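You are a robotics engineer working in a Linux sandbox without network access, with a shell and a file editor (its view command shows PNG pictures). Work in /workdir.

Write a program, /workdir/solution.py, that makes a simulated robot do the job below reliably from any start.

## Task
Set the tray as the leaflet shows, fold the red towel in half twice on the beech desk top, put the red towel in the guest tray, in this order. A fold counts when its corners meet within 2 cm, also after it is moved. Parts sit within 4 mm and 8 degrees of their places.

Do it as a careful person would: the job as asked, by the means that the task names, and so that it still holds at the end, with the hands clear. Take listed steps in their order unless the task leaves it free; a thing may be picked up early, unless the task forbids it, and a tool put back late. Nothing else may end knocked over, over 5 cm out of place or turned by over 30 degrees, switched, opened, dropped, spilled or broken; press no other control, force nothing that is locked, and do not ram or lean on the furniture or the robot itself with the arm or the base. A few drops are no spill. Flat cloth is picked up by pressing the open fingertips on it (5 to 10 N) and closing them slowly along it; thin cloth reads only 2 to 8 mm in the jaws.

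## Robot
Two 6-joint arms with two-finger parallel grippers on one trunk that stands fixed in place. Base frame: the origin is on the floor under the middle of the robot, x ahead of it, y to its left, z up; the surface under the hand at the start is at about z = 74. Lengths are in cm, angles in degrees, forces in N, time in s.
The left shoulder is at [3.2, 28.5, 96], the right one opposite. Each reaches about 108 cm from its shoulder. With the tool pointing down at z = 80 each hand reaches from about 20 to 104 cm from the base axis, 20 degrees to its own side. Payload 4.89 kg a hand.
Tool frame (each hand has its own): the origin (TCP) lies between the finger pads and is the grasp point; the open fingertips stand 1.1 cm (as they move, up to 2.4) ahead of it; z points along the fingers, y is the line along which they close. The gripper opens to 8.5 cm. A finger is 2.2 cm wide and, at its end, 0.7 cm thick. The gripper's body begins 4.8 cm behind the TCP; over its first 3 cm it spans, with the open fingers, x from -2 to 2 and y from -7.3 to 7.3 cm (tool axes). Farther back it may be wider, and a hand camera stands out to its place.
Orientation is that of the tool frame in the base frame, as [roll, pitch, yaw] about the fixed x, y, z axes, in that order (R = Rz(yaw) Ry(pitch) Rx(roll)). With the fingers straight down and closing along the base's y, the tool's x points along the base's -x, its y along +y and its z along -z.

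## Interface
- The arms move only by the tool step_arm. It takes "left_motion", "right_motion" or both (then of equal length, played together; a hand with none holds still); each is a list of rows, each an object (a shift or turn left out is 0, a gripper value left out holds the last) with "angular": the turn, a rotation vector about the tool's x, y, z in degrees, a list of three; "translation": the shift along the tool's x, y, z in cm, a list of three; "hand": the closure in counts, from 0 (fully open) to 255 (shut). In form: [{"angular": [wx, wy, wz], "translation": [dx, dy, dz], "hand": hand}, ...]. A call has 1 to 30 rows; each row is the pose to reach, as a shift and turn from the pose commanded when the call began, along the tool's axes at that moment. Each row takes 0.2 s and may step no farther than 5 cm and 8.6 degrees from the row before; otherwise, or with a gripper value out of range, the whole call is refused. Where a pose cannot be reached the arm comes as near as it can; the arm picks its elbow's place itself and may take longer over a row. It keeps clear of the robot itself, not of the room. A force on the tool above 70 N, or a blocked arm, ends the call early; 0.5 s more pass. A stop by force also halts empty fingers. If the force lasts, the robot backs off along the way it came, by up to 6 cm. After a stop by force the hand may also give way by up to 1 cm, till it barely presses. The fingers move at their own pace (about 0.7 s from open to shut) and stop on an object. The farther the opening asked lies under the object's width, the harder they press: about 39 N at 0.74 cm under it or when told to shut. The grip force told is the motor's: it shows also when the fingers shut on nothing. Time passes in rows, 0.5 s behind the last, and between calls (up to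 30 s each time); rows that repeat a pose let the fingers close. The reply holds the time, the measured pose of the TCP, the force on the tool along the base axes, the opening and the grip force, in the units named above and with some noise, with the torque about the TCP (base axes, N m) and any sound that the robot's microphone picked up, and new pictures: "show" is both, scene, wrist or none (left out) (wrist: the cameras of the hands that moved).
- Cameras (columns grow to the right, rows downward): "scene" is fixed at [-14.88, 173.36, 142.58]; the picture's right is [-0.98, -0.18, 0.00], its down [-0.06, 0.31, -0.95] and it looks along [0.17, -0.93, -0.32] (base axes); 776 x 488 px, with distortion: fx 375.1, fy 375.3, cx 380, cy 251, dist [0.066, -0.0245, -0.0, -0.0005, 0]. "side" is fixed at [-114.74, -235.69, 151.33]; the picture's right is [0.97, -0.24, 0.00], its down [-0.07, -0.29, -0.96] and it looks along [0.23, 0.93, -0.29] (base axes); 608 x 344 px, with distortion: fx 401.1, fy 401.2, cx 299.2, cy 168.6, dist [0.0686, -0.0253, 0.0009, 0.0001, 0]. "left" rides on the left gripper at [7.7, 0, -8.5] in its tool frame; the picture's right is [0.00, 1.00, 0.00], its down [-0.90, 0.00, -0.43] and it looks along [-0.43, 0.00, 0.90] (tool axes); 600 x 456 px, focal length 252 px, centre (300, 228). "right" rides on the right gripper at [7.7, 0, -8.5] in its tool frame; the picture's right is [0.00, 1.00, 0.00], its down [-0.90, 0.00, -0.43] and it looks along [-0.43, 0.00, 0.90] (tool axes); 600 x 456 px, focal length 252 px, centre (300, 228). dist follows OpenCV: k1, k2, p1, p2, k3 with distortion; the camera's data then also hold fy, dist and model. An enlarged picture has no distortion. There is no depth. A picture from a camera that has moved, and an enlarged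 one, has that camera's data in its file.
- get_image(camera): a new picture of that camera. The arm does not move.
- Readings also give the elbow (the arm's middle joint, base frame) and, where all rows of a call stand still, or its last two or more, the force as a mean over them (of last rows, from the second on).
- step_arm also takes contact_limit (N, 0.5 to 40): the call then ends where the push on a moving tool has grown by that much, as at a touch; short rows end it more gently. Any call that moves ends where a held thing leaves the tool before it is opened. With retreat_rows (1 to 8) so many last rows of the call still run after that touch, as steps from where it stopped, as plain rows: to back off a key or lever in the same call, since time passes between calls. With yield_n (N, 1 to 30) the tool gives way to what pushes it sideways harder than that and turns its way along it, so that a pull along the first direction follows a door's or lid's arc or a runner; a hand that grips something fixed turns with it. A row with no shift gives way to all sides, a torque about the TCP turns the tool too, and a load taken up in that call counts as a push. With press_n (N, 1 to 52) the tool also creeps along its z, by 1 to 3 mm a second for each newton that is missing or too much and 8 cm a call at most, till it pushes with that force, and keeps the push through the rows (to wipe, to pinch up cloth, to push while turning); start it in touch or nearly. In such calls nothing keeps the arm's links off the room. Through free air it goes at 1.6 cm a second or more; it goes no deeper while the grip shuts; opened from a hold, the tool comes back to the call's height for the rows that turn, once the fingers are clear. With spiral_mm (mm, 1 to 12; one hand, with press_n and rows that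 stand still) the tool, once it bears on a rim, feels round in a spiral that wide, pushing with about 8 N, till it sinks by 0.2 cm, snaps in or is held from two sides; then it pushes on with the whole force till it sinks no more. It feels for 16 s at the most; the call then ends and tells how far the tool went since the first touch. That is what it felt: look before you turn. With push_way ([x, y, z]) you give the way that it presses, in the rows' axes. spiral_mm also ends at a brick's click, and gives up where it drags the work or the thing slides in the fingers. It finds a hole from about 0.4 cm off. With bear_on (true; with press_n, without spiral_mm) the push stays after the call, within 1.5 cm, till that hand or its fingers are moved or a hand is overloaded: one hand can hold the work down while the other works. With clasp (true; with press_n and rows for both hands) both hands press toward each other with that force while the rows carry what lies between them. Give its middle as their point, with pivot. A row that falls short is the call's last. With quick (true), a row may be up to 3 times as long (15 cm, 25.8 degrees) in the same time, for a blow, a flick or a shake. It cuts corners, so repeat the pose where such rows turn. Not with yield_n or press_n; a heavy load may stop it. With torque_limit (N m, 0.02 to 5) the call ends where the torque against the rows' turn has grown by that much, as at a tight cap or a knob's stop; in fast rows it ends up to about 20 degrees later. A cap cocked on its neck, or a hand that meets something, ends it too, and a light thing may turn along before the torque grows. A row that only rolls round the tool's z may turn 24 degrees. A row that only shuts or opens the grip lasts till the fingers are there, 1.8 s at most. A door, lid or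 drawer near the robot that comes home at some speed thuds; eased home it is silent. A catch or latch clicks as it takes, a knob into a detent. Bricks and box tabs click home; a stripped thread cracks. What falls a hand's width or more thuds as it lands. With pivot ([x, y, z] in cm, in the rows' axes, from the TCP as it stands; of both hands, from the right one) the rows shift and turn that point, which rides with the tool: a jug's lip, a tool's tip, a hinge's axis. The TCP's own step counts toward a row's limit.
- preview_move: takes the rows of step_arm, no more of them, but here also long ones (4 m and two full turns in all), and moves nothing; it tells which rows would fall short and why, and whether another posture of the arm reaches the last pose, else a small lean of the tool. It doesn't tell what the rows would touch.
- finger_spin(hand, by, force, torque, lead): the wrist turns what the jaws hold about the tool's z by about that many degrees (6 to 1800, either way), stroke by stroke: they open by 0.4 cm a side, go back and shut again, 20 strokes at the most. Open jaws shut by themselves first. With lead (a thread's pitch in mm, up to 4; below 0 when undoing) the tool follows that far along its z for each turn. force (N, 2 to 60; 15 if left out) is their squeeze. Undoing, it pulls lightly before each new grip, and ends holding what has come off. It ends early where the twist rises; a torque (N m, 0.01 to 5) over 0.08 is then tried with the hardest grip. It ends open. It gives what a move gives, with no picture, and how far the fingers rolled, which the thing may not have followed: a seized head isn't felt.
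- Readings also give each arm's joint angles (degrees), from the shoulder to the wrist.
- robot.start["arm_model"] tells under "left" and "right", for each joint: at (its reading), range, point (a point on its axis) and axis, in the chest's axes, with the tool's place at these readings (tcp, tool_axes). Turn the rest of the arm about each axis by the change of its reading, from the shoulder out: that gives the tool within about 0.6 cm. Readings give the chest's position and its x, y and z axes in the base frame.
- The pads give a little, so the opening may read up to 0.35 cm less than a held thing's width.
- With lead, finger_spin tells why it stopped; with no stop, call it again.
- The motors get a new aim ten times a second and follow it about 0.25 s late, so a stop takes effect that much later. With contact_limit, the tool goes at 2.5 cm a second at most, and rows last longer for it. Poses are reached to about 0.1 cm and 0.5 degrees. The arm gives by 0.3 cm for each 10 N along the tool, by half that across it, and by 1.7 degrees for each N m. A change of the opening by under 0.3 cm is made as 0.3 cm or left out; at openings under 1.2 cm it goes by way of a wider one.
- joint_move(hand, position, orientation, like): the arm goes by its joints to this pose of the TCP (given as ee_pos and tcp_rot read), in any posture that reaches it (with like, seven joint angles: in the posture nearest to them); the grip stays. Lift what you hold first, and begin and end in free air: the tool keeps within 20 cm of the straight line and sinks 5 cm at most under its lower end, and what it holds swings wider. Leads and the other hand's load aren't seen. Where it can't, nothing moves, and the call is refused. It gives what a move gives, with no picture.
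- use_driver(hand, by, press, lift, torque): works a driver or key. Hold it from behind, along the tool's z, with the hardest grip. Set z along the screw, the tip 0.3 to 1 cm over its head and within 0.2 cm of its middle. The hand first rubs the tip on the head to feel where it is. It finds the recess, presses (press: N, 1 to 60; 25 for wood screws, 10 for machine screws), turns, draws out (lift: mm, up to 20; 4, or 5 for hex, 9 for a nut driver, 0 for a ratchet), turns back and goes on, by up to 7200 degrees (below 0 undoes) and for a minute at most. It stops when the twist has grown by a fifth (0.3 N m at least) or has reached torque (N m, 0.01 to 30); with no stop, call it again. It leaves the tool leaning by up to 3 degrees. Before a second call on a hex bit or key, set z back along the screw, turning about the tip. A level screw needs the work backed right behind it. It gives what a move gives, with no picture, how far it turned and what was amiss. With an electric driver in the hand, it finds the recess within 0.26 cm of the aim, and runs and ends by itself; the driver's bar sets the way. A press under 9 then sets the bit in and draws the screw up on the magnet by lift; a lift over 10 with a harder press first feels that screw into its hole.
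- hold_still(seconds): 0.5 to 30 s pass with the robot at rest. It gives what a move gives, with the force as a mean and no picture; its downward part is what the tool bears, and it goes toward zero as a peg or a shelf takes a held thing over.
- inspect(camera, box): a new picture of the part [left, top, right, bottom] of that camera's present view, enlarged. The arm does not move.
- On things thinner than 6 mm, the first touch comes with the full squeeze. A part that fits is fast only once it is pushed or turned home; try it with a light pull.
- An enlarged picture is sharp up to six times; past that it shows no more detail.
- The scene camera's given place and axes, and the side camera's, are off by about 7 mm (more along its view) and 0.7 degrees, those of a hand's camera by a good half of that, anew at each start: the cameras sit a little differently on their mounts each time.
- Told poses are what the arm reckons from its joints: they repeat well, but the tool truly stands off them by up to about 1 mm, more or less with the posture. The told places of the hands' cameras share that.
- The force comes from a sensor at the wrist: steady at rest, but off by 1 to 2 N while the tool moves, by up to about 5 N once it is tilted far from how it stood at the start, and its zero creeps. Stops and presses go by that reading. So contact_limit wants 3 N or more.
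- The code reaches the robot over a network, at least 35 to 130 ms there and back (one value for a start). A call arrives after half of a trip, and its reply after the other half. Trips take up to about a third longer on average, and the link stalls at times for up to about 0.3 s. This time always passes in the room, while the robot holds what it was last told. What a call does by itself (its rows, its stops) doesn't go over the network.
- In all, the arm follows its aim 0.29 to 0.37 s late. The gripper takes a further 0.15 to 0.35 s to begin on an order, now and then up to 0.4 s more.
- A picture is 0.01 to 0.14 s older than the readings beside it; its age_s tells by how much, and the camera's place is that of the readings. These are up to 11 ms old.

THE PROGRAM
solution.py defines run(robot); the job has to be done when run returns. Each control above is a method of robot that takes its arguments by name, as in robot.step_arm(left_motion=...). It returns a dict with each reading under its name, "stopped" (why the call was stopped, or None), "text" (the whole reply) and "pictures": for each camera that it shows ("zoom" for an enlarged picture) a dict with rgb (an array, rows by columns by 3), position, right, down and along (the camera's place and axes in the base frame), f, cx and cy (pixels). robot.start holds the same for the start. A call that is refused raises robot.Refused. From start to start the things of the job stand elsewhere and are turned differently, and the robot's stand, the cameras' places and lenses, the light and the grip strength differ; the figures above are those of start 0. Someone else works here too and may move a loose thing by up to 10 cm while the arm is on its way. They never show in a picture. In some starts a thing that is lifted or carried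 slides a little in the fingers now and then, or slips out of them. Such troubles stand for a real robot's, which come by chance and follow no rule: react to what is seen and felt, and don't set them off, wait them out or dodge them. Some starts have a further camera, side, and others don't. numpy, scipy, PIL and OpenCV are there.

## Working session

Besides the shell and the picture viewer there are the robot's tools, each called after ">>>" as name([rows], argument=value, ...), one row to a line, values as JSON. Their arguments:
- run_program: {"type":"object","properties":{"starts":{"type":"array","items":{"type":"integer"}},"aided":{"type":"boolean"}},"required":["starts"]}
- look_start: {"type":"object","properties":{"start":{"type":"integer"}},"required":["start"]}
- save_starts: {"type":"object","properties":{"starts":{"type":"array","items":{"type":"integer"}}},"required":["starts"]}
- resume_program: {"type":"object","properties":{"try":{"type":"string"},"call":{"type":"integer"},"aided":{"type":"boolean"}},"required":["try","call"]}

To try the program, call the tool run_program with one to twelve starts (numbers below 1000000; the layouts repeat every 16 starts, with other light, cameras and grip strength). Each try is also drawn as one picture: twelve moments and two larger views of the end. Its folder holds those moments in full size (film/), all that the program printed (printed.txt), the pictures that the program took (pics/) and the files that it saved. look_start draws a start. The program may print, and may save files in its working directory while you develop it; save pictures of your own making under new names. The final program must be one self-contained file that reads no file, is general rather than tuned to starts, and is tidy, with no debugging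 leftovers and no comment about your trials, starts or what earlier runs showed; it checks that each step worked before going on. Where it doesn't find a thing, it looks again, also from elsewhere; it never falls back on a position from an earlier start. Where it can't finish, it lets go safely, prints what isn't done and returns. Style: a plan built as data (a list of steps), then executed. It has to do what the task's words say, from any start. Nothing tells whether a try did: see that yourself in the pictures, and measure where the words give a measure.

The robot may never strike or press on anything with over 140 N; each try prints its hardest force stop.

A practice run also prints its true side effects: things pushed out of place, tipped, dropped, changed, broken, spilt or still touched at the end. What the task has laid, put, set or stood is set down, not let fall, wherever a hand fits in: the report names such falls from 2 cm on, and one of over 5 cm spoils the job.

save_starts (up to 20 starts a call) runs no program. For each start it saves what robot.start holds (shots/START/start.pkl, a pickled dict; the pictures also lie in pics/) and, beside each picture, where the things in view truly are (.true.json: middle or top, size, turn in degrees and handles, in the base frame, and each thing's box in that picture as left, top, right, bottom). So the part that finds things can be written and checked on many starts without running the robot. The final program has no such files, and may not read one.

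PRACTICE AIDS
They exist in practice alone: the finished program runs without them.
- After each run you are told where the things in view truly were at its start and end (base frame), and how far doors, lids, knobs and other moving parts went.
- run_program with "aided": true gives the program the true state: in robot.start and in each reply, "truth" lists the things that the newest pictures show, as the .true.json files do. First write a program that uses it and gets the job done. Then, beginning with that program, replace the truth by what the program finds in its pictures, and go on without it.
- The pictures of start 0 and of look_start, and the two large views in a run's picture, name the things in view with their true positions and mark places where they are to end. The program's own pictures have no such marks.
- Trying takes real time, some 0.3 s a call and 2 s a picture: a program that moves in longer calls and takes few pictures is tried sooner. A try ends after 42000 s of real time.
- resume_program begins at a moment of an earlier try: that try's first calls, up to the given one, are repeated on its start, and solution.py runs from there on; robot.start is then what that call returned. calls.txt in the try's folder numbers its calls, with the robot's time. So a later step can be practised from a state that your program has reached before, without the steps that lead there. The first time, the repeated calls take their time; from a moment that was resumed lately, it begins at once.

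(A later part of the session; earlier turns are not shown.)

View /workdir/view/a.png

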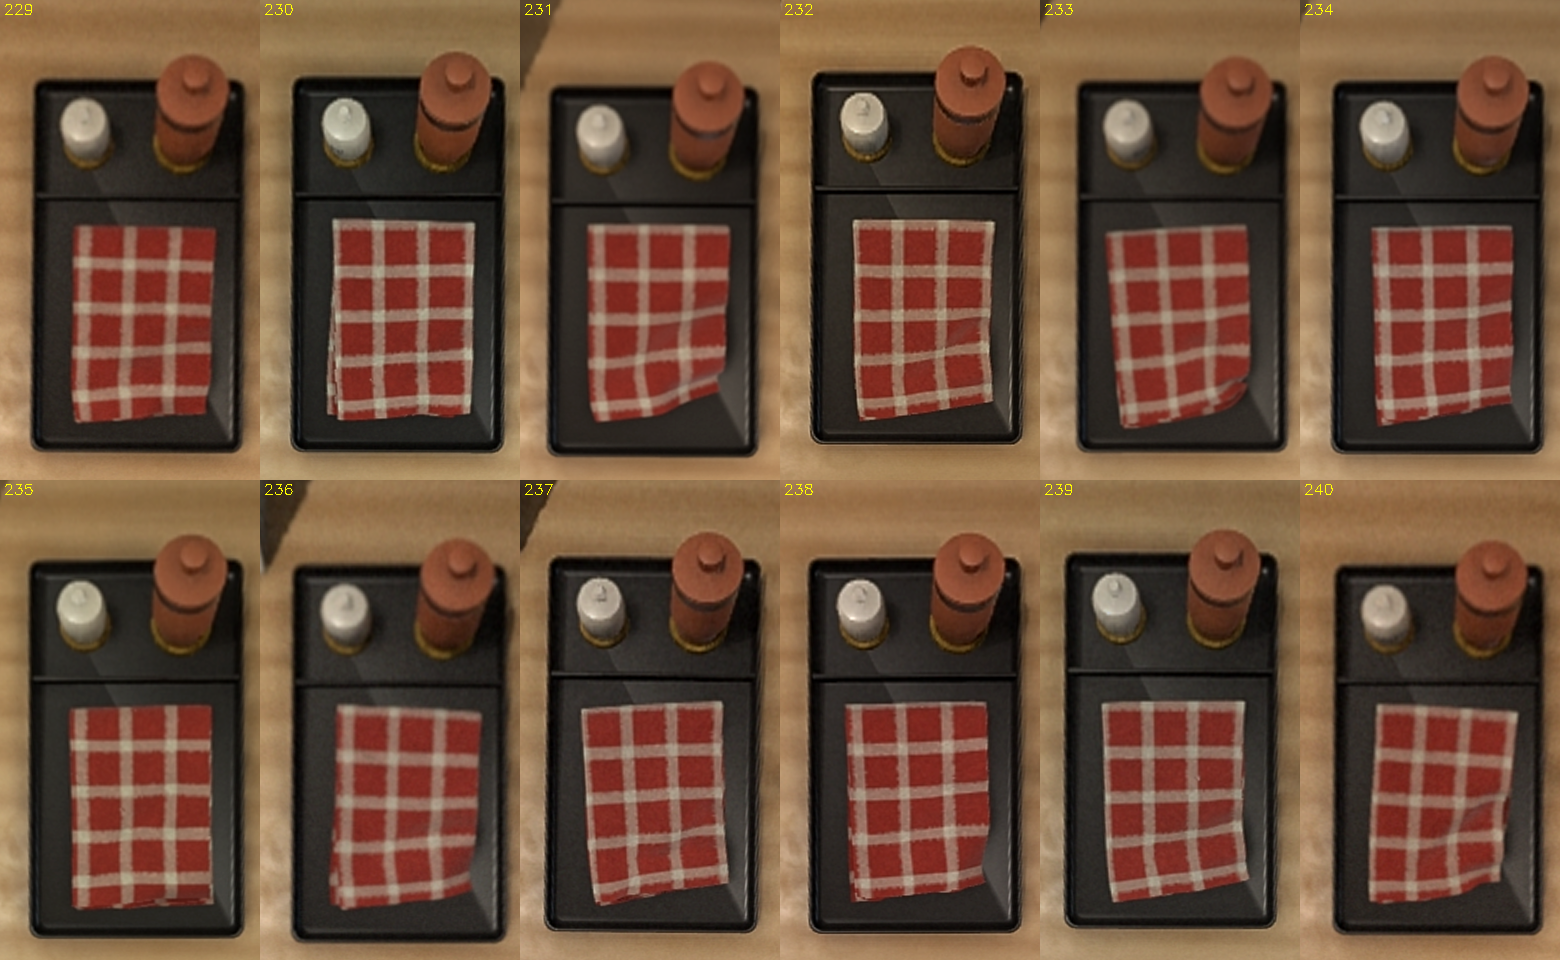

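```bash
cd /workdir && sed -n '222,540p' solution.py
```

```text
    def rest(self, hands, rows=2, **options):
        return self._step({hand: [self.STILL] * rows for hand in hands}, **options)


# ---------------------------------------------------------------- pictures

CELL = 0.25
WORK_X = np.arange(50.0, 112.0, CELL)
WORK_Y = np.arange(-66.0, 66.0, CELL)


def plane(xs, ys, z):
    """A level grid of points: its rows run along x, its columns along y."""
    x, y = np.meshgrid(xs, ys, indexing="ij")
    return np.stack([x, y, np.full_like(x, z)], axis=-1)


GRID = plane(WORK_X, WORK_Y, 0.0)[..., :2]


def sample(image, pixels):
    pixels = np.asarray(pixels, np.float32)
    return cv2.remap(image, pixels[..., 0], pixels[..., 1], cv2.INTER_LINEAR, borderMode=cv2.BORDER_REPLICATE)


def ramp(value, low, high):
    return np.clip((value - low) / (high - low), 0.0, 1.0)


class Camera:
    """What is known of a hand camera: its error on the mount, and the desk's tint as it sees it."""

    def __init__(self):
        self.mount = np.zeros(6)
        self.tint = None


class View:
    """One picture of a hand camera."""

    def __init__(self, picture, camera, opening):
        self.camera, self.opening = camera, opening
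        self.told_eye = np.array(picture["position"], float)
        told = np.array([picture["right"], picture["down"], picture["along"]], float).T
        self.told_axes = Rotation.from_matrix(told).as_matrix()
        self.focal = float(picture["f"])
        self.centre = np.array([picture["cx"], picture["cy"]], float) - 0.5
        self.tone = np.log(cv2.GaussianBlur(picture["rgb"].astype(np.float32), (0, 0), 0.8) + 6.0)
        self.size = np.array(self.tone.shape[1::-1])

    @property
    def eye(self):
        return self.told_eye + self.told_axes @ self.camera.mount[:3]

    @property
    def axes(self):
        return self.told_axes @ Rotation.from_rotvec(self.camera.mount[3:], degrees=True).as_matrix()

    def project(self, points):
        local = (points - self.eye) @ self.axes
        return self.centre + self.focal * local[..., :2] / np.maximum(local[..., 2:], 0.1)

    def sees(self, points):
        """Whether these points lie in the picture and clear of the hand's own fingers."""
        pixels, slit = self.project(points), self.opening / 2
        aside, down = np.moveaxis((pixels - self.centre) / self.focal, -1, 0)
        depth = np.minimum((points - self.eye) @ self.axes[:, 2], 15.0)
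        between = (np.abs(aside) * depth < slit - 0.15) & (down < 0.62)
        beside = (np.abs(aside) > 0.15 * slit + 0.1) & (down < 0.3)
        inside = np.all((pixels > 1) & (pixels < self.size - 2), axis=-1) & (depth > 1.0)
        return inside & ((down < 0.1) | between | beside)

    def chroma(self):
        return np.stack([self.tone[..., 0] - self.tone[..., 1], self.tone[..., 2] - self.tone[..., 1]], axis=-1)

    def learn_tint(self, desk):
        grid = plane(np.arange(62.0, 92.0), np.arange(-25.0, 45.0), desk)
        self.camera.tint = np.median(sample(self.chroma(), self.project(grid))[self.sees(grid)], axis=0)

    def colour(self, name):
        """How much each pixel looks like a material, from 0 to 1, whatever the shadows."""
        red, blue = np.moveaxis(self.chroma() - self.camera.tint, -1, 0)
        if name == "clay":
            return ramp(red, 0.08, 0.22)
        if name == "grey":
            return ramp(blue - red, 0.15, 0.42)
        if name == "light grey":
            return self.colour("grey") * ramp(self.tone[..., 1] - np.percentile(self.tone[..., 1], 75), -1.1, -0.6)
        if name == "gold":
            return ramp(-blue, -0.2, 0.4)
        if name == "wood":
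            return (1 - ramp(np.abs(blue - red), 0.15, 0.25)) * (1 - ramp(red + 0.65 * blue, 0.08, 0.16))
        pale = ramp(blue + 0.25 * red, 0.06, 0.16)
        return pale if name == "pale" else pale * ramp(red + 0.65 * blue, 0.05, 0.15)


# ---------------------------------------------------------------- round things

@dataclass(frozen=True)
class Round:
    """A turned shape.  Heights count from its foot."""

    name: str
    colour: str
    face: tuple          # inner radius, outer radius and height of its face as seen from above
    edges: tuple         # radius and height of each sharp circle
    height: float
    profile: tuple = ()  # radius and height of the circles that make its silhouette
    width: float = 0.0   # where the jaws take it
    tips: float = 0.0    # height of the fingertips there
    belt: float = 0.0    # height at which the jaws take it, at its full width, once it has tipped over
    rests: tuple = ()    # the tilts at which it can then lie


CUP = Round("clay cup", "clay", (0.0, 2.9, 7.2), ((2.89, 7.2), (2.5, 7.14)), 7.2,
            ((2.0, 0.0), (2.8, 1.95), (2.89, 7.2)), 5.8, 4.0, 4.0, (89.0, 180.0))
STRAINER = Round("tea strainer", "grey", (0.0, 2.9, 4.9), ((2.93, 4.8), (2.18, 4.7)), 4.9,
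                 ((2.0, 0.05), (2.93, 4.1), (2.93, 4.8)), 5.8, 4.15, 4.4, (77.0, 180.0))
LID = Round("clay lid", "clay", (0.0, 2.9, 1.1), ((2.89, 1.13), (1.0, 2.84)), 3.0,
            ((2.87, 0.83), (2.89, 1.13)), 2.0, 1.45, 1.0, (138.0, 180.0))
POT = Round("sugar pot", "grey", (0.0, 2.2, 3.8), ((1.93, 4.25),), 5.6,
            ((1.63, 0.0), (2.18, 1.35), (2.22, 3.0), (1.93, 4.25), (0.4, 5.57)), 4.4, 1.9, 2.4, (90.0,))
BIG_RING = Round("large ring", "gold", (2.17, 2.97, 0.75), ((2.97, 0.77), (2.17, 0.5)), 0.8)
SMALL_RING = Round("small ring", "gold", (1.75, 2.48, 0.75), ((2.48, 0.77), (1.75, 0.5)), 0.8)
PARTS = (CUP, STRAINER, LID, POT)
RINGS = (BIG_RING, SMALL_RING)
TRAY_FLOOR = 0.5
LEVEL = np.eye(5)[:2]


def spot(shape, views, foot, near=None, within=3.0, taken=()):
    """Where the shape's face stands out best from its surroundings, and how well (0 to 1)."""
    xs, ys = WORK_X, WORK_Y
    if near is not None:
        xs, ys = (c + np.arange(-within - 4.5, within + 4.6, CELL) for c in near[:2])
    inner, outer, height = shape.face
    radius = np.hypot(*np.mgrid[-17:18, -17:18]) * CELL
    face = (radius >= inner) & (radius <= outer - 0.1)
    around = (radius < inner - 0.3) | (radius > outer + 0.3) & (radius < outer + 1.1)
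    grid = plane(xs, ys, foot + height)
    total, weight = np.zeros(grid.shape[:2]), np.zeros(grid.shape[:2])
    for view in views:
        seen = view.sees(grid).astype(np.float32)
        value = sample(view.colour(shape.colour), view.project(grid)) * seen
        kernels = [(k / k.sum()).astype(np.float32) for k in (face, around)]
        shares = [cv2.filter2D(seen, -1, k, borderType=cv2.BORDER_CONSTANT) for k in kernels]
        means = [cv2.filter2D(value, -1, k) / np.maximum(s, 0.05) for k, s in zip(kernels, shares)]
        trust = ramp(shares[0], 0.5, 0.9) * ramp(shares[1], 0.2, 0.6)
        total += trust * (means[0] - means[1])
        weight += trust
    score = total / np.maximum(weight, max(1.0, 0.6 * len(views)))
    if near is not None:
        score[np.linalg.norm(grid[..., :2] - near[:2], axis=-1) > within] = -1.0
    for other in taken:
        score[np.linalg.norm(grid[..., :2] - other[:2], axis=-1) < 4.4] = -1.0
    best = np.unravel_index(np.argmax(score), score.shape)
    return np.append(grid[best][:2], foot), float(score[best])


def spot_all(shapes, views, foot, taken=()):
    """Find look-alike shapes together, each at a place of its own: {shape: (foot, score)}."""
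    def in_order(order):
        found = {}
        for shape in order:
            found[shape] = spot(shape, views, foot, taken=[*taken, *(place for place, _ in found.values())])
        return found

    return max(map(in_order, itertools.permutations(shapes)), key=lambda f: sum(score for _, score in f.values()))


def posed(points, state):
    """Points of a shape in the base frame.  Its state is its foot and its tilt, five numbers."""
    return state[:3] + points @ swing(state[3:]).T


def circles(radii_and_heights, count):
    angle = np.linspace(0.0, 2 * np.pi, count, endpoint=False)
    radial = np.stack([np.cos(angle), np.sin(angle), 0 * angle], axis=-1)
    return np.vstack([radius * radial + height * UP for radius, height in radii_and_heights])


def outline(shape, view, state):
    """Points of the shape that show as edges, with their pixels and the edges' normals there."""
    points = circles(shape.edges, 48)
    if shape.profile:
        skin = circles(shape.profile, 180)
        outermost = np.argmax(view.project(posed(skin, state)) @ circles([(1.0, 0.0)], 64)[:, :2].T, axis=0)
        points = np.vstack([points, skin[outermost]])
    pixels = view.project(posed(points, state))
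    along = view.project(posed(points + 0.02 * np.cross(UP, points), state)) - pixels
    normals = np.stack([along[:, 1], -along[:, 0]], axis=-1)
    return points, pixels, normals / np.linalg.norm(normals, axis=1, keepdims=True)


def snap(shape, view, state, changes):
    """Among these changes of the state, the one that lays the outline best on the picture's edges."""
    points, _, normals = outline(shape, view, state)
    placed = posed(points, state)
    seen = view.sees(placed)
    if seen.sum() < 8:
        return changes[0] * 0.0
    placed, normals = placed[seen], normals[seen]
    turns = np.radians(changes[:, [4, 3, 3]] * [1.0, -1.0, 0.0])
    pixels = view.project(placed + changes[:, None, :3] + np.cross(turns[:, None], placed - state[:3]))
    contrast = np.linalg.norm(sample(view.tone, pixels + normals) - sample(view.tone, pixels - normals), axis=-1)
    cost = 0.02 * np.linalg.norm(changes[:, :3], axis=1) + 0.002 * np.linalg.norm(changes[:, 3:], axis=1)
    return changes[np.argmax(np.sqrt(np.minimum(contrast, 0.6)).mean(axis=1) - cost)]


def trace(shape, view, state):
    """The picture's edges next to the outline (points on the shape, pixels, normals), and its size."""
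    points, pixels, normals = outline(shape, view, state)
    reach = np.clip(0.16 * view.focal / np.linalg.norm(state[:3] + shape.height * UP - view.eye), 1.8, 4.0)
    steps = np.linspace(-reach, reach, 17)
    line = pixels[:, None] + steps[None, :, None] * normals[:, None]
    half = 0.7 * normals[:, None]
    contrast = np.linalg.norm(sample(view.tone, line + half) - sample(view.tone, line - half), axis=-1)
    peak = contrast.argmax(axis=1)
    keep = view.sees(posed(points, state)) & (peak > 0) & (peak < len(steps) - 1) & (contrast.max(axis=1) > 0.04)
    return (points[keep], line[np.arange(len(peak)), peak][keep], normals[keep]), len(points)


def misfit(view, traced, state):
    points, pixels, normals = traced
    return np.sum((view.project(posed(points, state)) - pixels) * normals, axis=1)


def upright(foot):
    return np.append(foot, [0.0, 0.0])


def measure(shape, view, state, reach=0.8, ways=LEVEL):
    """Fit the shape to one picture: its new state, and the share of its outline that agrees.

    It is sought along the given ways of changing the state, and then fitted along these and level.
    """
    ticks = np.linspace(-reach, reach, 2 * int(round(reach / (0.05 * len(ways)))) + 1)
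    start, free = state, np.vstack([LEVEL, ways[np.any(ways[:, 2:], axis=1)]])
    state = state + snap(shape, view, state, np.array(list(itertools.product(ticks, repeat=len(ways)))) @ ways)
    for _ in range(3):
        traced, count = trace(shape, view, state)
        if len(traced[0]) < 12:
            return start, 0.0

        def errors(values):
            changed = state + values @ free
            return np.append(misfit(view, traced, changed), (changed - start)[2:] * [2.0, 0.2, 0.2])

        state = state + optimize.least_squares(errors, np.zeros(len(free)), loss="cauchy", f_scale=0.5).x @ free
    return state, np.sum(np.abs(misfit(view, traced, state)) < 0.9) / count


def skin(shape):
    return circles(shape.profile + shape.edges, 36)


def resting(shape, xy, floor, tilt):
    """The state of the shape as it rests with this tilt, the middle of its belt over this place."""
    turn = swing(tilt)
    lowest = np.min(skin(shape) @ turn[2]) if np.any(tilt) else 0.0
    return np.array([*(xy - shape.belt * turn[:2, 2]), floor - lowest, *tilt])


def plainness(shape, view, image, state, shifts):
    """For each level shift of the shape, how plainly its silhouette shows in the view's image of tone and colour."""
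    hull = cv2.convexHull(view.project(posed(skin(shape), state)).astype(np.float32))[:, 0]
    hull = np.vstack([hull, hull[0]])
    lengths = np.append(0.0, np.cumsum(np.linalg.norm(np.diff(hull, axis=0), axis=1)))
    pixels = np.stack([np.interp(np.linspace(0.0, lengths[-1], 64, endpoint=False), lengths, column) for column in hull.T], axis=-1)
    along = np.roll(pixels, -1, axis=0) - np.roll(pixels, 1, axis=0)
    outward = 2.0 * along[:, ::-1] * [1.0, -1.0] / np.linalg.norm(along, axis=1, keepdims=True)
    belt = posed(shape.belt * UP, state)
    pixels = pixels + (view.project(belt + np.pad(shifts, ((0, 0), (0, 1)))) - view.project(belt))[:, None]
    step = sample(image, pixels - outward) - sample(image, pixels + outward)
    return np.mean(np.sqrt(np.minimum(np.linalg.norm(step[..., :3], axis=-1), 0.6)) + step[..., 3], axis=1)


def how_it_lies(shape, views, guess):
    """The state of a part near this place, upright or tipped over, and how plainly the views show it so."""
    images = {view: np.dstack([view.tone, view.colour(shape.colour)]).astype(np.float32) for view in views}

    def best_near(xy, tilt, reach):
        shifts, state = plane(*[np.linspace(-reach, reach, 21)] * 2, 0.0)[..., :2].reshape(-1, 2), resting(shape, xy, guess[2], tilt)
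        scores = np.mean([plainness(shape, view, image, state, shifts) for view, image in images.items()], axis=0)
        return scores.max(), xy + shifts[scores.argmax()], tilt

    tilts = [np.zeros(2)] + [tilt * heading(way) for tilt in shape.rests for way in range(0, 360 if tilt < 180.0 else 1, 10)]
    score, xy, tilt = max((best_near(*best_near(guess[:2], tilt, 3.0)[1:], 0.6) for tilt in tilts), key=lambda fit: fit[0])
    return resting(shape, xy, guess[2], tilt), float(score)


def calibrate(views, places):
    """Adjust the cameras' mounts and the places of the shapes till all views agree."""
    cameras = list(dict.fromkeys(view.camera for view in views))
    shapes = list(places)
    for reach in (1.2, 0.3):
        sightings = []
        for view, shape in itertools.product(views, shapes):
            state, share = measure(shape, view, upright(places[shape]), reach)
            if share > 0.4:
                sightings.append((view, shape, trace(shape, view, state)[0]))
        start = np.array([places[shape][:2] for shape in shapes])

        def errors(values):
            mounts, shifts = values[:6 * len(cameras)].reshape(-1, 6), values[6 * len(cameras):].reshape(-1, 2)
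            for camera, mount in zip(cameras, mounts):
                camera.mount = mount.copy()
            for shape, xy in zip(shapes, start + shifts):
                places[shape] = np.append(xy, places[shape][2])
            fits = [misfit(view, traced, upright(places[shape])) for view, shape, traced in sightings]
            return np.concatenate(fits + [(mounts * [3.0, 3.0, 1.2, 3.0, 3.0, 3.0]).ravel(), 0.1 * shifts.ravel()])

        values = np.concatenate([camera.mount for camera in cameras] + [0.0 * start.ravel()])
        errors(optimize.least_squares(errors, values, loss="soft_l1", f_scale=0.7).x)


# ---------------------------------------------------------------- the work place

class Bench:
```

```bash
cd /workdir && sed -n '/^# -* setting/,/^# -* seeing the towel/p' solution.py | head -320; grep -n "^# ---" solution.py; python -m pyflakes solution.py 2>&1 | head; awk '{ if (length($0)>150) print FILENAME": "FNR": "length($0) }' solution.py; grep -n "open(\|print(\|truth\|pickle\|json" solution.py
```

```text
# ---------------------------------------------------------------- setting the tray

@dataclass(frozen=True)
class Seat:
    """One step of the leaflet: a part, what it goes into, and how high it then stands in that."""

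    part: Round
    base: Round
    rise: float
    yaw: float = 0.0


@dataclass
class Hold:
    """How a part sits in the right hand: its foot in the tool frame, and the pitch that stands it upright."""

    foot: np.ndarray
    pitch: float

    def pose(self, xy, z, yaw):
        pose = pose_at(xy, z, yaw, self.pitch * heading(yaw))
        pose[:3] -= axes_of(pose) @ self.foot
        return pose

    def state(self, pose):
        return np.append(pose[:3] + axes_of(pose) @ self.foot, pose[4:] - self.pitch * heading(pose[3]))


OVER_PARTS = CUP.height + 1.6
BESIDE_SEAT = np.array([-1.5, 7.5, 0.0])
SQUEEZE = 0.8  # how far under a part's width the jaws are told to close


def grasp_pose(part, foot, yaw, pitch):
    return tip_pose(foot, foot[2] + part.tips, part.width, yaw, pitch * heading(yaw))


def choose_grasp(bench, seat):
    """A yaw that keeps the fingers clear of the other parts, and the least pitch that reaches both ends."""
    part, foot = seat.part, bench.places[seat.part]
    target = bench.places[seat.base] + seat.rise * UP

    def room(yaw):
        jaws, least = across(heading(yaw)), 2.0
        for other in PARTS:
            offset, top = bench.places[other][:2] - foot[:2], bench.places[other][2] + other.height - foot[2]
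            for half_span, half_width, low in ((part.width / 2 + 2.5, 1.2, part.tips - 0.5), (6.3, 2.0, part.tips + 3.0)):
                if other is not part and top > low:
                    nearest = jaws * np.clip(offset @ jaws, -half_span, half_span)
                    least = min(least, gap(offset, nearest) - half_width - other.face[1])
        return least - 0.004 * abs(yaw - seat.yaw)

    for pitch in (0.0, 5.0, 10.0, 15.0, 20.0, 25.0):
        def reaches(place, yaw, lift):
            return bench.arms.spare_reach("right", shifted(grasp_pose(part, place, yaw, pitch), z=lift)) > 1.5

        yaws = [yaw for yaw in np.arange(-90.0, 91.0, 10.0) if reaches(foot, yaw, OVER_PARTS - part.tips)]
        roomy = yaws and room(max(yaws, key=room)) > 0.3 - pitch / 25
        if roomy and reaches(target, seat.yaw, 7.0) and reaches(target + BESIDE_SEAT, 0.0, 7.0):
            return max(yaws, key=room), pitch
    raise Trouble(f"the {part.name} or its place is out of reach")


def sight(bench, shape, view, within):
    """The shape's foot as a close view shows it, at most so far from where it was; None if it is not there."""
    was = bench.places[shape]
    others = [place for other, place in bench.places.items() if other.colour == shape.colour and gap(place, was) > 4.0]
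    guess, score = spot(shape, [view], was[2], near=was, within=within, taken=others)
    fits = [measure(shape, view, upright(foot), 0.7) for foot in ([was, guess] if score > 0.2 else [was])]
    state, share = max(fits, key=lambda fit: fit[1])
    return state[:3] if share > 0.38 else None


def ground(bench, xy):
    """The height of what a part stands on at this place: the tray's floor or the desk."""
    offset = xy[:2] - bench.rings()
    return bench.desk + TRAY_FLOOR * (-30.3 < offset[0] < 6.0 and abs(offset[1]) < 10.0)


def search(bench, part):
    """The state of a part that is not where it was.  Look under the hand, then from further sides, and closely at each guess."""
    others = [bench.places[other] for other in PARTS if other is not part and other.colour == part.colour]
    part = replace(part, colour=part.colour.replace("grey", "light grey"))  # it may lie on the dark grey tray
    for xy, yaw in ((bench.arms.pose("right")[:2], 0.0), ((78.0, -25.0), 0.0), ((74.0, -4.0), 20.0), ((70.0, -45.0), -20.0)):
        guess, score = spot(part, [bench.view_from("right", xy, 30.0, yaw)], bench.desk, taken=others)
        if score > 0.25:
            views = [bench.view_from("right", guess[:2] + (3.0, aside), 19.0) for aside in (-8.0, 8.0)]
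            state, score = how_it_lies(part, views, np.append(guess[:2], ground(bench, guess)))
            if score > 0.8:
                return state
    raise Trouble(f"the {part.name} is not to be found")


def check_hold(bench, part):
    if not bench.arms.holds_part("right"):
        raise Trouble(f"the {part.name} is not in the jaws")


def let_down(bench):
    """Lower the right hand till what it holds bears on something, and open the jaws."""
    arms = bench.arms
    arms.move({"right": [shifted(arms.pose("right"), z=bench.desk - arms.pose("right")[2])]}, step=0.3, contact_limit=3.5)
    arms.grip(["right"], arms.opening("right") + 0.4, arms.opening("right") + 1.8)


def tip_up(bench, part, state):
    """Take a part that has tipped over across its axis, and set it down on free desk top with the hand pitched.

    That stands it up from its side, or lays it on its side from its head.  Where the hand camera would
    be in the way of this, the part is only turned round.
    """
    arms, belt, width = bench.arms, posed(part.belt * UP, state), 2 * part.face[1]
    xy, shoulder = bench.bare_spot((bench.front + 15.5, -3.0), part), arms.links["right"]["shoulder"][:2]
    outward, facing = bearing(belt[:2] - shoulder), bearing(xy - shoulder) + 140.0
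    twist = wrap(bearing(state[3:]) - outward)
    yaw = outward + (twist if abs(twist) < (100.0 if belt[0] > bench.front + 22.5 else 165.0) else wrap(twist + 180.0))
    ahead, tilt = heading(yaw), state[3:] @ heading(yaw)
    grasp = arms.reaching("right", belt[:2] + 0.55 * ahead, max(belt[2] - 1.2, ground(bench, belt) + 0.15), yaw, width, 22.0 * ahead)
    above = bench.within_reach("right", shifted(grasp, z=OVER_PARTS))
    bench.go("right", bench.raised("right", 16.0), above, shifted(grasp, z=5.5), opening=min(width + 3.0, OPEN))
    arms.move({"right": [grasp]}, contact_limit=6.0)
    arms.grip(["right"], width + 0.5, width - SQUEEZE)
    check_hold(bench, part)
    pitch, grasp = np.clip(tilt, 0.0, 57.0 + grasp[4:] @ ahead), arms.pose("right")
    turn = Rotation.from_euler("z", facing - yaw, degrees=True).as_matrix() @ swing(-pitch * ahead)
    goal = resting(part, xy, bench.desk, (tilt - pitch) * heading(facing))
    down = pose_of(goal[:3] + turn @ (grasp[:3] - state[:3]), turn @ axes_of(grasp), facing)
    transit = [above, pose_at(down, above[2], yaw)] if gap(grasp, down) > 6.0 else [shifted(grasp, z=3.0)]
    bench.go("right", *transit, pose_at(down, down[2] + 3.5, facing), shifted(down, z=2.5), shifted(down, z=1.0), step=3.0)
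    let_down(bench)
    back = shifted(arms.pose("right"), -4.0 * axes_of(down)[:2, 2], 4.0)
    bench.go("right", back, shifted(back, z=12.0), pose_at(down, bench.desk + 24.0), step=3.0)


def find_again(bench, part):
    """Find a part that is not where it was, and stand it up if it has tipped over."""
    for _ in range(5):
        if bench.arms.holds_part("right"):
            let_down(bench)
        bench.go("right", bench.raised("right", 17.0), opening=OPEN)
        state = search(bench, part)
        bench.places[part] = state[:3]
        if not np.any(state[3:]):
            return
        tip_up(bench, part, state)
    raise Trouble(f"the {part.name} does not stay upright")


def pick(bench, seat):
    """Take the part, and return how it is held."""
    arms, part = bench.arms, seat.part
    for _ in range(4):
        aim, (yaw, pitch) = bench.places[part], choose_grasp(bench, seat)
        above = shifted(grasp_pose(part, aim, yaw, pitch), z=OVER_PARTS - part.tips)
        transit = shifted(above, z=max(0.0, min(arms.pose("right")[2], bench.desk + 16.0) - above[2]))
        bench.go("right", bench.within_reach("right", transit), above, opening=OPEN, show="wrist")
        foot = sight(bench, part, bench.shown("right"), 11.0)
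        if foot is None:
            raise Trouble(f"the {part.name} is not where it was")
        bench.places[part] = foot
        if gap(foot, aim) < 1.0:
            break
    above = shifted(above, foot - aim)
    bench.go("right", above, opening=min(part.width + 3.0, OPEN))
    if arms.move({"right": [grasp_pose(part, foot, yaw, pitch)]}, contact_limit=6.0, show="wrist"):
        raise Trouble(f"the fingers met something on the way down to the {part.name}")
    state, share = measure(part, bench.shown("right"), upright(foot), 0.6)
    if share < 0.25:
        raise Trouble(f"the {part.name} is not between the fingers")
    if gap(state, foot) > 0.25:
        foot = bench.places[part] = state[:3]
        bench.go("right", grasp_pose(part, foot, yaw, pitch))
    arms.grip(["right"], part.width + 0.5, part.width - SQUEEZE)
    check_hold(bench, part)
    pose = arms.measured("right")
    return Hold(axes_of(pose).T @ (foot - pose[:3]) * [1.0, 0.0, 1.0], pitch)


def carry_height(bench, part, start, end):
    """The lowest height of the part's foot that clears the tray's rim and all parts near the way."""
    height, way = bench.desk + 3.2, end[:2] - start[:2]
    for other in PARTS:
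        place = bench.places[other]
        nearest = start[:2] + way * np.clip((place[:2] - start[:2]) @ way / max(way @ way, 1e-6), 0.0, 1.0)
        distance = gap(place, nearest)
        if other is not part and distance < 10.5:
            height = max(height, place[2] + other.height + 1.3 - (0.0 if distance < 7.0 else part.tips))
    return height


def has_slid(bench, part, hold):
    """See in the newest picture whether the part has slid or swung in the fingers; if so, update the hold."""
    check_hold(bench, part)
    pose, view = bench.arms.measured("right"), bench.shown("right")
    ahead, expected = heading(pose[3]), hold.state(pose)
    ways = np.array([[*ahead, 0.0, 0.0, 0.0], [0.0, 0.0, 1.0, 0.0, 0.0], [*(0.26 * part.tips * ahead), 0.0, *(15.0 * ahead)]])
    state, share = measure(part, view, expected, 0.2)
    loose, loose_share = measure(part, view, expected, 1.2, ways)
    if loose_share > 1.3 * share + 0.05:
        state, share = loose, loose_share
    if share < 0.25 or np.linalg.norm((state - expected) * [1.0, 1.0, 0.6, 0.06, 0.06]) < 0.25:
        return False
    hold.foot = axes_of(pose).T @ (state[:3] - pose[:3]) * [1.0, 0.0, 1.0]
    hold.pitch = float((pose[4:] - state[3:]) @ ahead)
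    return True


def sight_base(bench, seat, hold, height):
    """Hold the part beside its seat and see where that is.  The tray's other things move with it."""
    for lift in (0.0, 6.0, 12.0):
        was = bench.places[seat.base]
        pose = bench.within_reach("right", hold.pose(was + BESIDE_SEAT, height + lift, 0.0), 0.5)
        bench.go("right", pose, step=3.0, show="wrist")
        has_slid(bench, seat.part, hold)
        foot = sight(bench, seat.base, bench.shown("right"), 2.0 + lift)
        if foot is not None:
            trust = 0.25 + 0.75 * ramp(gap(foot, was), 0.2, 0.5)  # a picture's small errors must not add up along the stack
            for shape in RINGS + tuple(bench.seated):
                bench.places[shape] = bench.places[shape] + trust * (foot - was)
            return
    raise Trouble(f"the {seat.base.name} is not where it was")


def place(bench, seat, hold):
    """Carry the held part over and let it down into its seat."""
    arms, part, start = bench.arms, seat.part, bench.places[seat.part]
    rim = bench.places[seat.base][2] + seat.base.height
    height = carry_height(bench, part, start, bench.places[seat.base] + BESIDE_SEAT)
    bench.go("right", shifted(arms.pose("right"), z=height - start[2]), step=3.0)
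    height = max(height, rim + 1.5)
    for attempt in range(3):
        sight_base(bench, seat, hold, height)
        target = bench.places[seat.base] + seat.rise * UP
        bench.go("right", *(hold.pose(target, z, seat.yaw) for z in (height, rim + 0.9)), step=2.5, show="wrist")
        if has_slid(bench, part, hold):
            bench.go("right", hold.pose(target, rim + 0.9, seat.yaw), step=2.5)
        seated = hold.pose(target, target[2], seat.yaw)
        if not (target[2] + 1.0 < rim and arms.move({"right": [shifted(seated, z=0.8)]}, contact_limit=4.0)):
            arms.move({"right": [shifted(seated, z=-0.8)]}, step=0.25, contact_limit=3.5)
        check_hold(bench, part)
        if arms.pose("right")[2] < seated[2] + 0.3:
            break
        if attempt == 2:
            arms.rest(["right"], press_n=6.0, spiral_mm=4.0)
        else:
            bench.go("right", hold.pose(target, height, seat.yaw), step=2.5)
    bench.places[part] = hold.state(arms.pose("right"))[:3]
    release(bench, part)


def release(bench, part):
    bench.arms.grip(["right"], part.width + 0.4, part.width + 1.8)
    bench.go("right", shifted(bench.arms.pose("right"), z=part.height - part.tips + 2.5), step=2.5, show="wrist")


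def put_back(bench, hold, foot):
    """Stand a held part on the desk again where it came from."""
    yaw, high = bench.arms.pose("right")[3], bench.desk + 12.0
    bench.go("right", bench.raised("right", 12.0 + hold.foot[2]), *(hold.pose(foot, z, yaw) for z in (high, foot[2] + 2.0)), step=3.0)
    let_down(bench)


def is_seated(bench, seat, view):
    target = upright(bench.places[seat.base] + seat.rise * UP)
    state, share = measure(seat.part, view, target, 0.5)
    loose, _ = measure(seat.part, view, state, 0.2, np.diag([1.0, 1.0, 1.0, 10.0, 10.0])[2:])
    if share > 0.3:
        bench.places[seat.part] = state[:3]
    return share > 0.4 and gap(state, target) < 0.35 and np.linalg.norm(loose[3:]) < 6.0


def set_part(bench, seat):
    """Seat one part, and see that it sits."""
    part, hold, source, lost = seat.part, None, None, False
    for _ in range(7):
        try:
            if hold and bench.arms.holds_part("right"):
                put_back(bench, hold, source)
            hold = None
            if lost:
                find_again(bench, part)
            hold, source, lost = pick(bench, seat), bench.places[part], False
            place(bench, seat, hold)
            if is_seated(bench, seat, bench.shown("right")):
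                bench.places[part] = bench.places[seat.base] + seat.rise * UP
                bench.seated.append(part)
                return
        except Trouble as trouble:
            print("once more:", trouble)
            lost = True
    raise Trouble(f"the {part.name} could not be seated")


# ---------------------------------------------------------------- seeing the towel
31:# ---------------------------------------------------------------- geometry
96:# ---------------------------------------------------------------- the arms
226:# ---------------------------------------------------------------- pictures
318:# ---------------------------------------------------------------- round things
538:# ---------------------------------------------------------------- the work place
686:# ---------------------------------------------------------------- setting the tray
979:# ---------------------------------------------------------------- seeing the towel
1142:# ---------------------------------------------------------------- handling the towel
1368:# ---------------------------------------------------------------- spreading the towel
1575:# ---------------------------------------------------------------- folding the towel
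1705:# ---------------------------------------------------------------- laying the towel in the tray
1760:# ---------------------------------------------------------------- the plan
python3.13: No module named pyflakes
solution.py: 1677: 155
974:            print("once more:", trouble)
1454:def lies_open(bench):
1475:        elif lies_open(bench):
1550:    return lies_open(bench) and np.abs(bench.cloth.box.size - FLAT).max() < 1.5 and not flaps(bench)
1569:        if lies_open(bench):
1571:        if not lies_open(bench) or lies_flat(bench) and not curls_up(bench):
1825:            print(f"setback in '{PLAN[index].name}': {trouble}")
1828:        print("not done:", "; ".join(step.name for step in PLAN[index:]))
```

```bash
cd /workdir && python - <<'E'
import ast,re
src=open('solution.py').read(); tree=ast.parse(src)
names=[n.id for n in ast.walk(tree) if isinstance(n,ast.Name) and isinstance(n.ctx,ast.Load)]+[n.attr for n in ast.walk(tree) if isinstance(n,ast.Attribute) and isinstance(n.ctx,ast.Load)]
for n in ast.walk(tree):
    if isinstance(n,(ast.FunctionDef,ast.ClassDef)) and n.name not in names and not n.name.startswith('__'): print('unused def',n.name)
    if isinstance(n,ast.FunctionDef):
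        loads={x.id for x in ast.walk(n) if isinstance(x,ast.Name) and isinstance(x.ctx,ast.Load)}
        for x in ast.walk(n):
            if isinstance(x,ast.Name) and isinstance(x.ctx,ast.Store) and x.id not in loads and x.id!='_': print('unused local',n.name,x.id)
        for a in n.args.args:
            if a.arg not in loads and a.arg!='self': print('unused arg',n.name,a.arg)
for n in tree.body:
    if isinstance(n,ast.Assign):
        for t in ast.walk(n.targets[0]):
            if isinstance(t,ast.Name) and t.id not in names: print('unused const',t.id)
    if isinstance(n,(ast.Import,ast.ImportFrom)):
        for a in n.names:
            if (a.asname or a.name) not in names: print('unused import',a.name)
for i,l in enumerate(src.split('\n'),1):
    if '#' in l and not l.startswith('# ---'): print(i,l[l.index('#'):])
E
sed -n '1283,1335p' solution.py; cmp solution.py dev/old/solution_085.py
```

```text
unused def run
102 # how far the told pose lies under the measured one for each newton of push
326 # inner radius, outer radius and height of its face as seen from above
327 # radius and height of each sharp circle
329 # radius and height of the circles that make its silhouette
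330 # where the jaws take it
331 # height of the fingertips there
332 # height at which the jaws take it, at its full width, once it has tipped over
333 # the tilts at which it can then lie
553 # where the corner lies by which the towel was last drawn out
554 # how far beyond the towel's middle a stripe runs
555 # how often the spread towel has been turned over
556 # whether a fold has been laid in it
716 # how far under a part's width the jaws are told to close
768 # it may lie on the dark grey tray
902 # a picture's small errors must not add up along the stack
982 # from one stripe of the towel to the next
984 # the near ones first
1010 # the directions of its sides: away from the robot, and to the left
1147 # the ways in which both hands can point level
1148 # how far the spread towel's near edge is pushed out over the desk's edge
1149 # how far inside a corner the jaws take that edge
1150 # of the jaws' opening, shut on so many layers
1309 # a single layer would rear up before a finger that is pushed under it
1310 # the upper finger would drag a thick stack along
1580 # how far the folded towel's open edge is to jut out over the desk's edge
1693 # the end of the crease has slipped out; the corners still go to their place
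1707 # how far the jaws point to the left as they take the stacked corners
1813 # the last two: a picture shows nothing to measure
    return shifted(pose, shift[:2], shift[2])


def pitched(bench, hand, xy, height, way, pitch, toward):
    """The pose of a hand that pointed level along a way, once the direction "toward" has dipped by this angle."""
    axes = swing(-pitch * toward) @ axes_of(level(bench, xy, 0.0, way, 90.0, ROLL[hand]))
    return pose_of(np.append(xy, bench.desk + height) - tip_length(0.0) * axes[:, 2], axes, ROLL[hand])


def clamp(bench, places, layers):
    """Take the layers that jut out over the desk's edge flat between the jaws.  Places are {hand: (place, way)}.  Returns where.

    The lower finger rises along the arc that lifts their drooping edge, and only then slides in under them.  That is done
    beside the corner; the half shut jaws then run along the edge to it, which irons out a tip that curls up or down.
    """
    arms = bench.arms

    def before_edge(xy, way, distance):
        return xy + way * (bench.front - distance - FINGER_WIDTH / 2 * abs(way[1]) - xy[0]) / way[0]

    def poses(distance, height, opening, lean=73.0, beside=2.6):
        inward = {hand: np.sign(bench.cloth.box.centre[1] - xy[1]) * LEFT for hand, (xy, _) in places.items()}
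        return {hand: opened(level(bench, before_edge(xy + beside * inward[hand], way, distance), height, way, lean, ROLL[hand]), opening)
                for hand, (xy, way) in places.items()}

    wide, out = 6.2, (0.5 if layers == 4 else 0.8)
    slot = 1.6 if layers == 1 else 5.5  # a single layer would rear up before a finger that is pushed under it
    narrow = {1: 0.85, 2: 1.2, 4: 3.0}[layers]  # the upper finger would drag a thick stack along
    bench.go_both(along_path([poses(6.5, 15.0, wide, 50.0), poses(3.8, -2.9, wide)]), opening=wide)
    bench.go_both(along_path([poses(0.3, -2.9, wide)]), step=2.0)
    bench.go_both(along_path([poses(*place, wide) for place in ((0.2, -2.1), (0.05, -1.5), (0.7 * out, -0.8), (out, 0.1))]), step=0.45)
    arms.grip_moving(poses(out, 0.0, slot), wide, slot)
    bench.go_both(along_path([poses(0.05, 0.0, slot)]), step=0.45)
    arms.grip_moving(poses(0.05, -0.1, narrow), slot, narrow)
    bench.go_both(along_path([poses(0.05, -0.1, narrow, beside=0.0)]), step=0.5)
    if layers == 4:
        arms.grip_moving(poses(0.05, -0.1, 0.9, beside=0.0), narrow, 0.9)
    arms.grip(list(places), 0.0, 0.0)
    if max(np.linalg.norm(arms.force(hand)) for hand in places) > 12.0:
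        raise Trouble("the jaws have caught the desk")
    if not all(holds_cloth(bench, hand, layers) for hand in places):
        raise Trouble("the jaws did not close on all layers of the towel")
    return {hand: before_edge(*place, 0.05) for hand, place in places.items()}


def unclamp(bench, hands):
    """Open the jaws upward and draw the lower fingers level out from under the cloth."""
    poses = {hand: opened(bench.arms.pose(hand), 3.5) for hand in hands}
    bench.arms.grip_moving(poses, 0.9, 3.5)
    back = {hand: -unit(axes_of(pose)[:2, 2]) for hand, pose in poses.items()}
    way = ((2.8, 0.0), (4.5, 2.5), (6.0, 11.0))
    bench.go_both({hand: [shifted(poses[hand], out * back[hand], z) for out, z in way] for hand in hands}, step=1.5)
```

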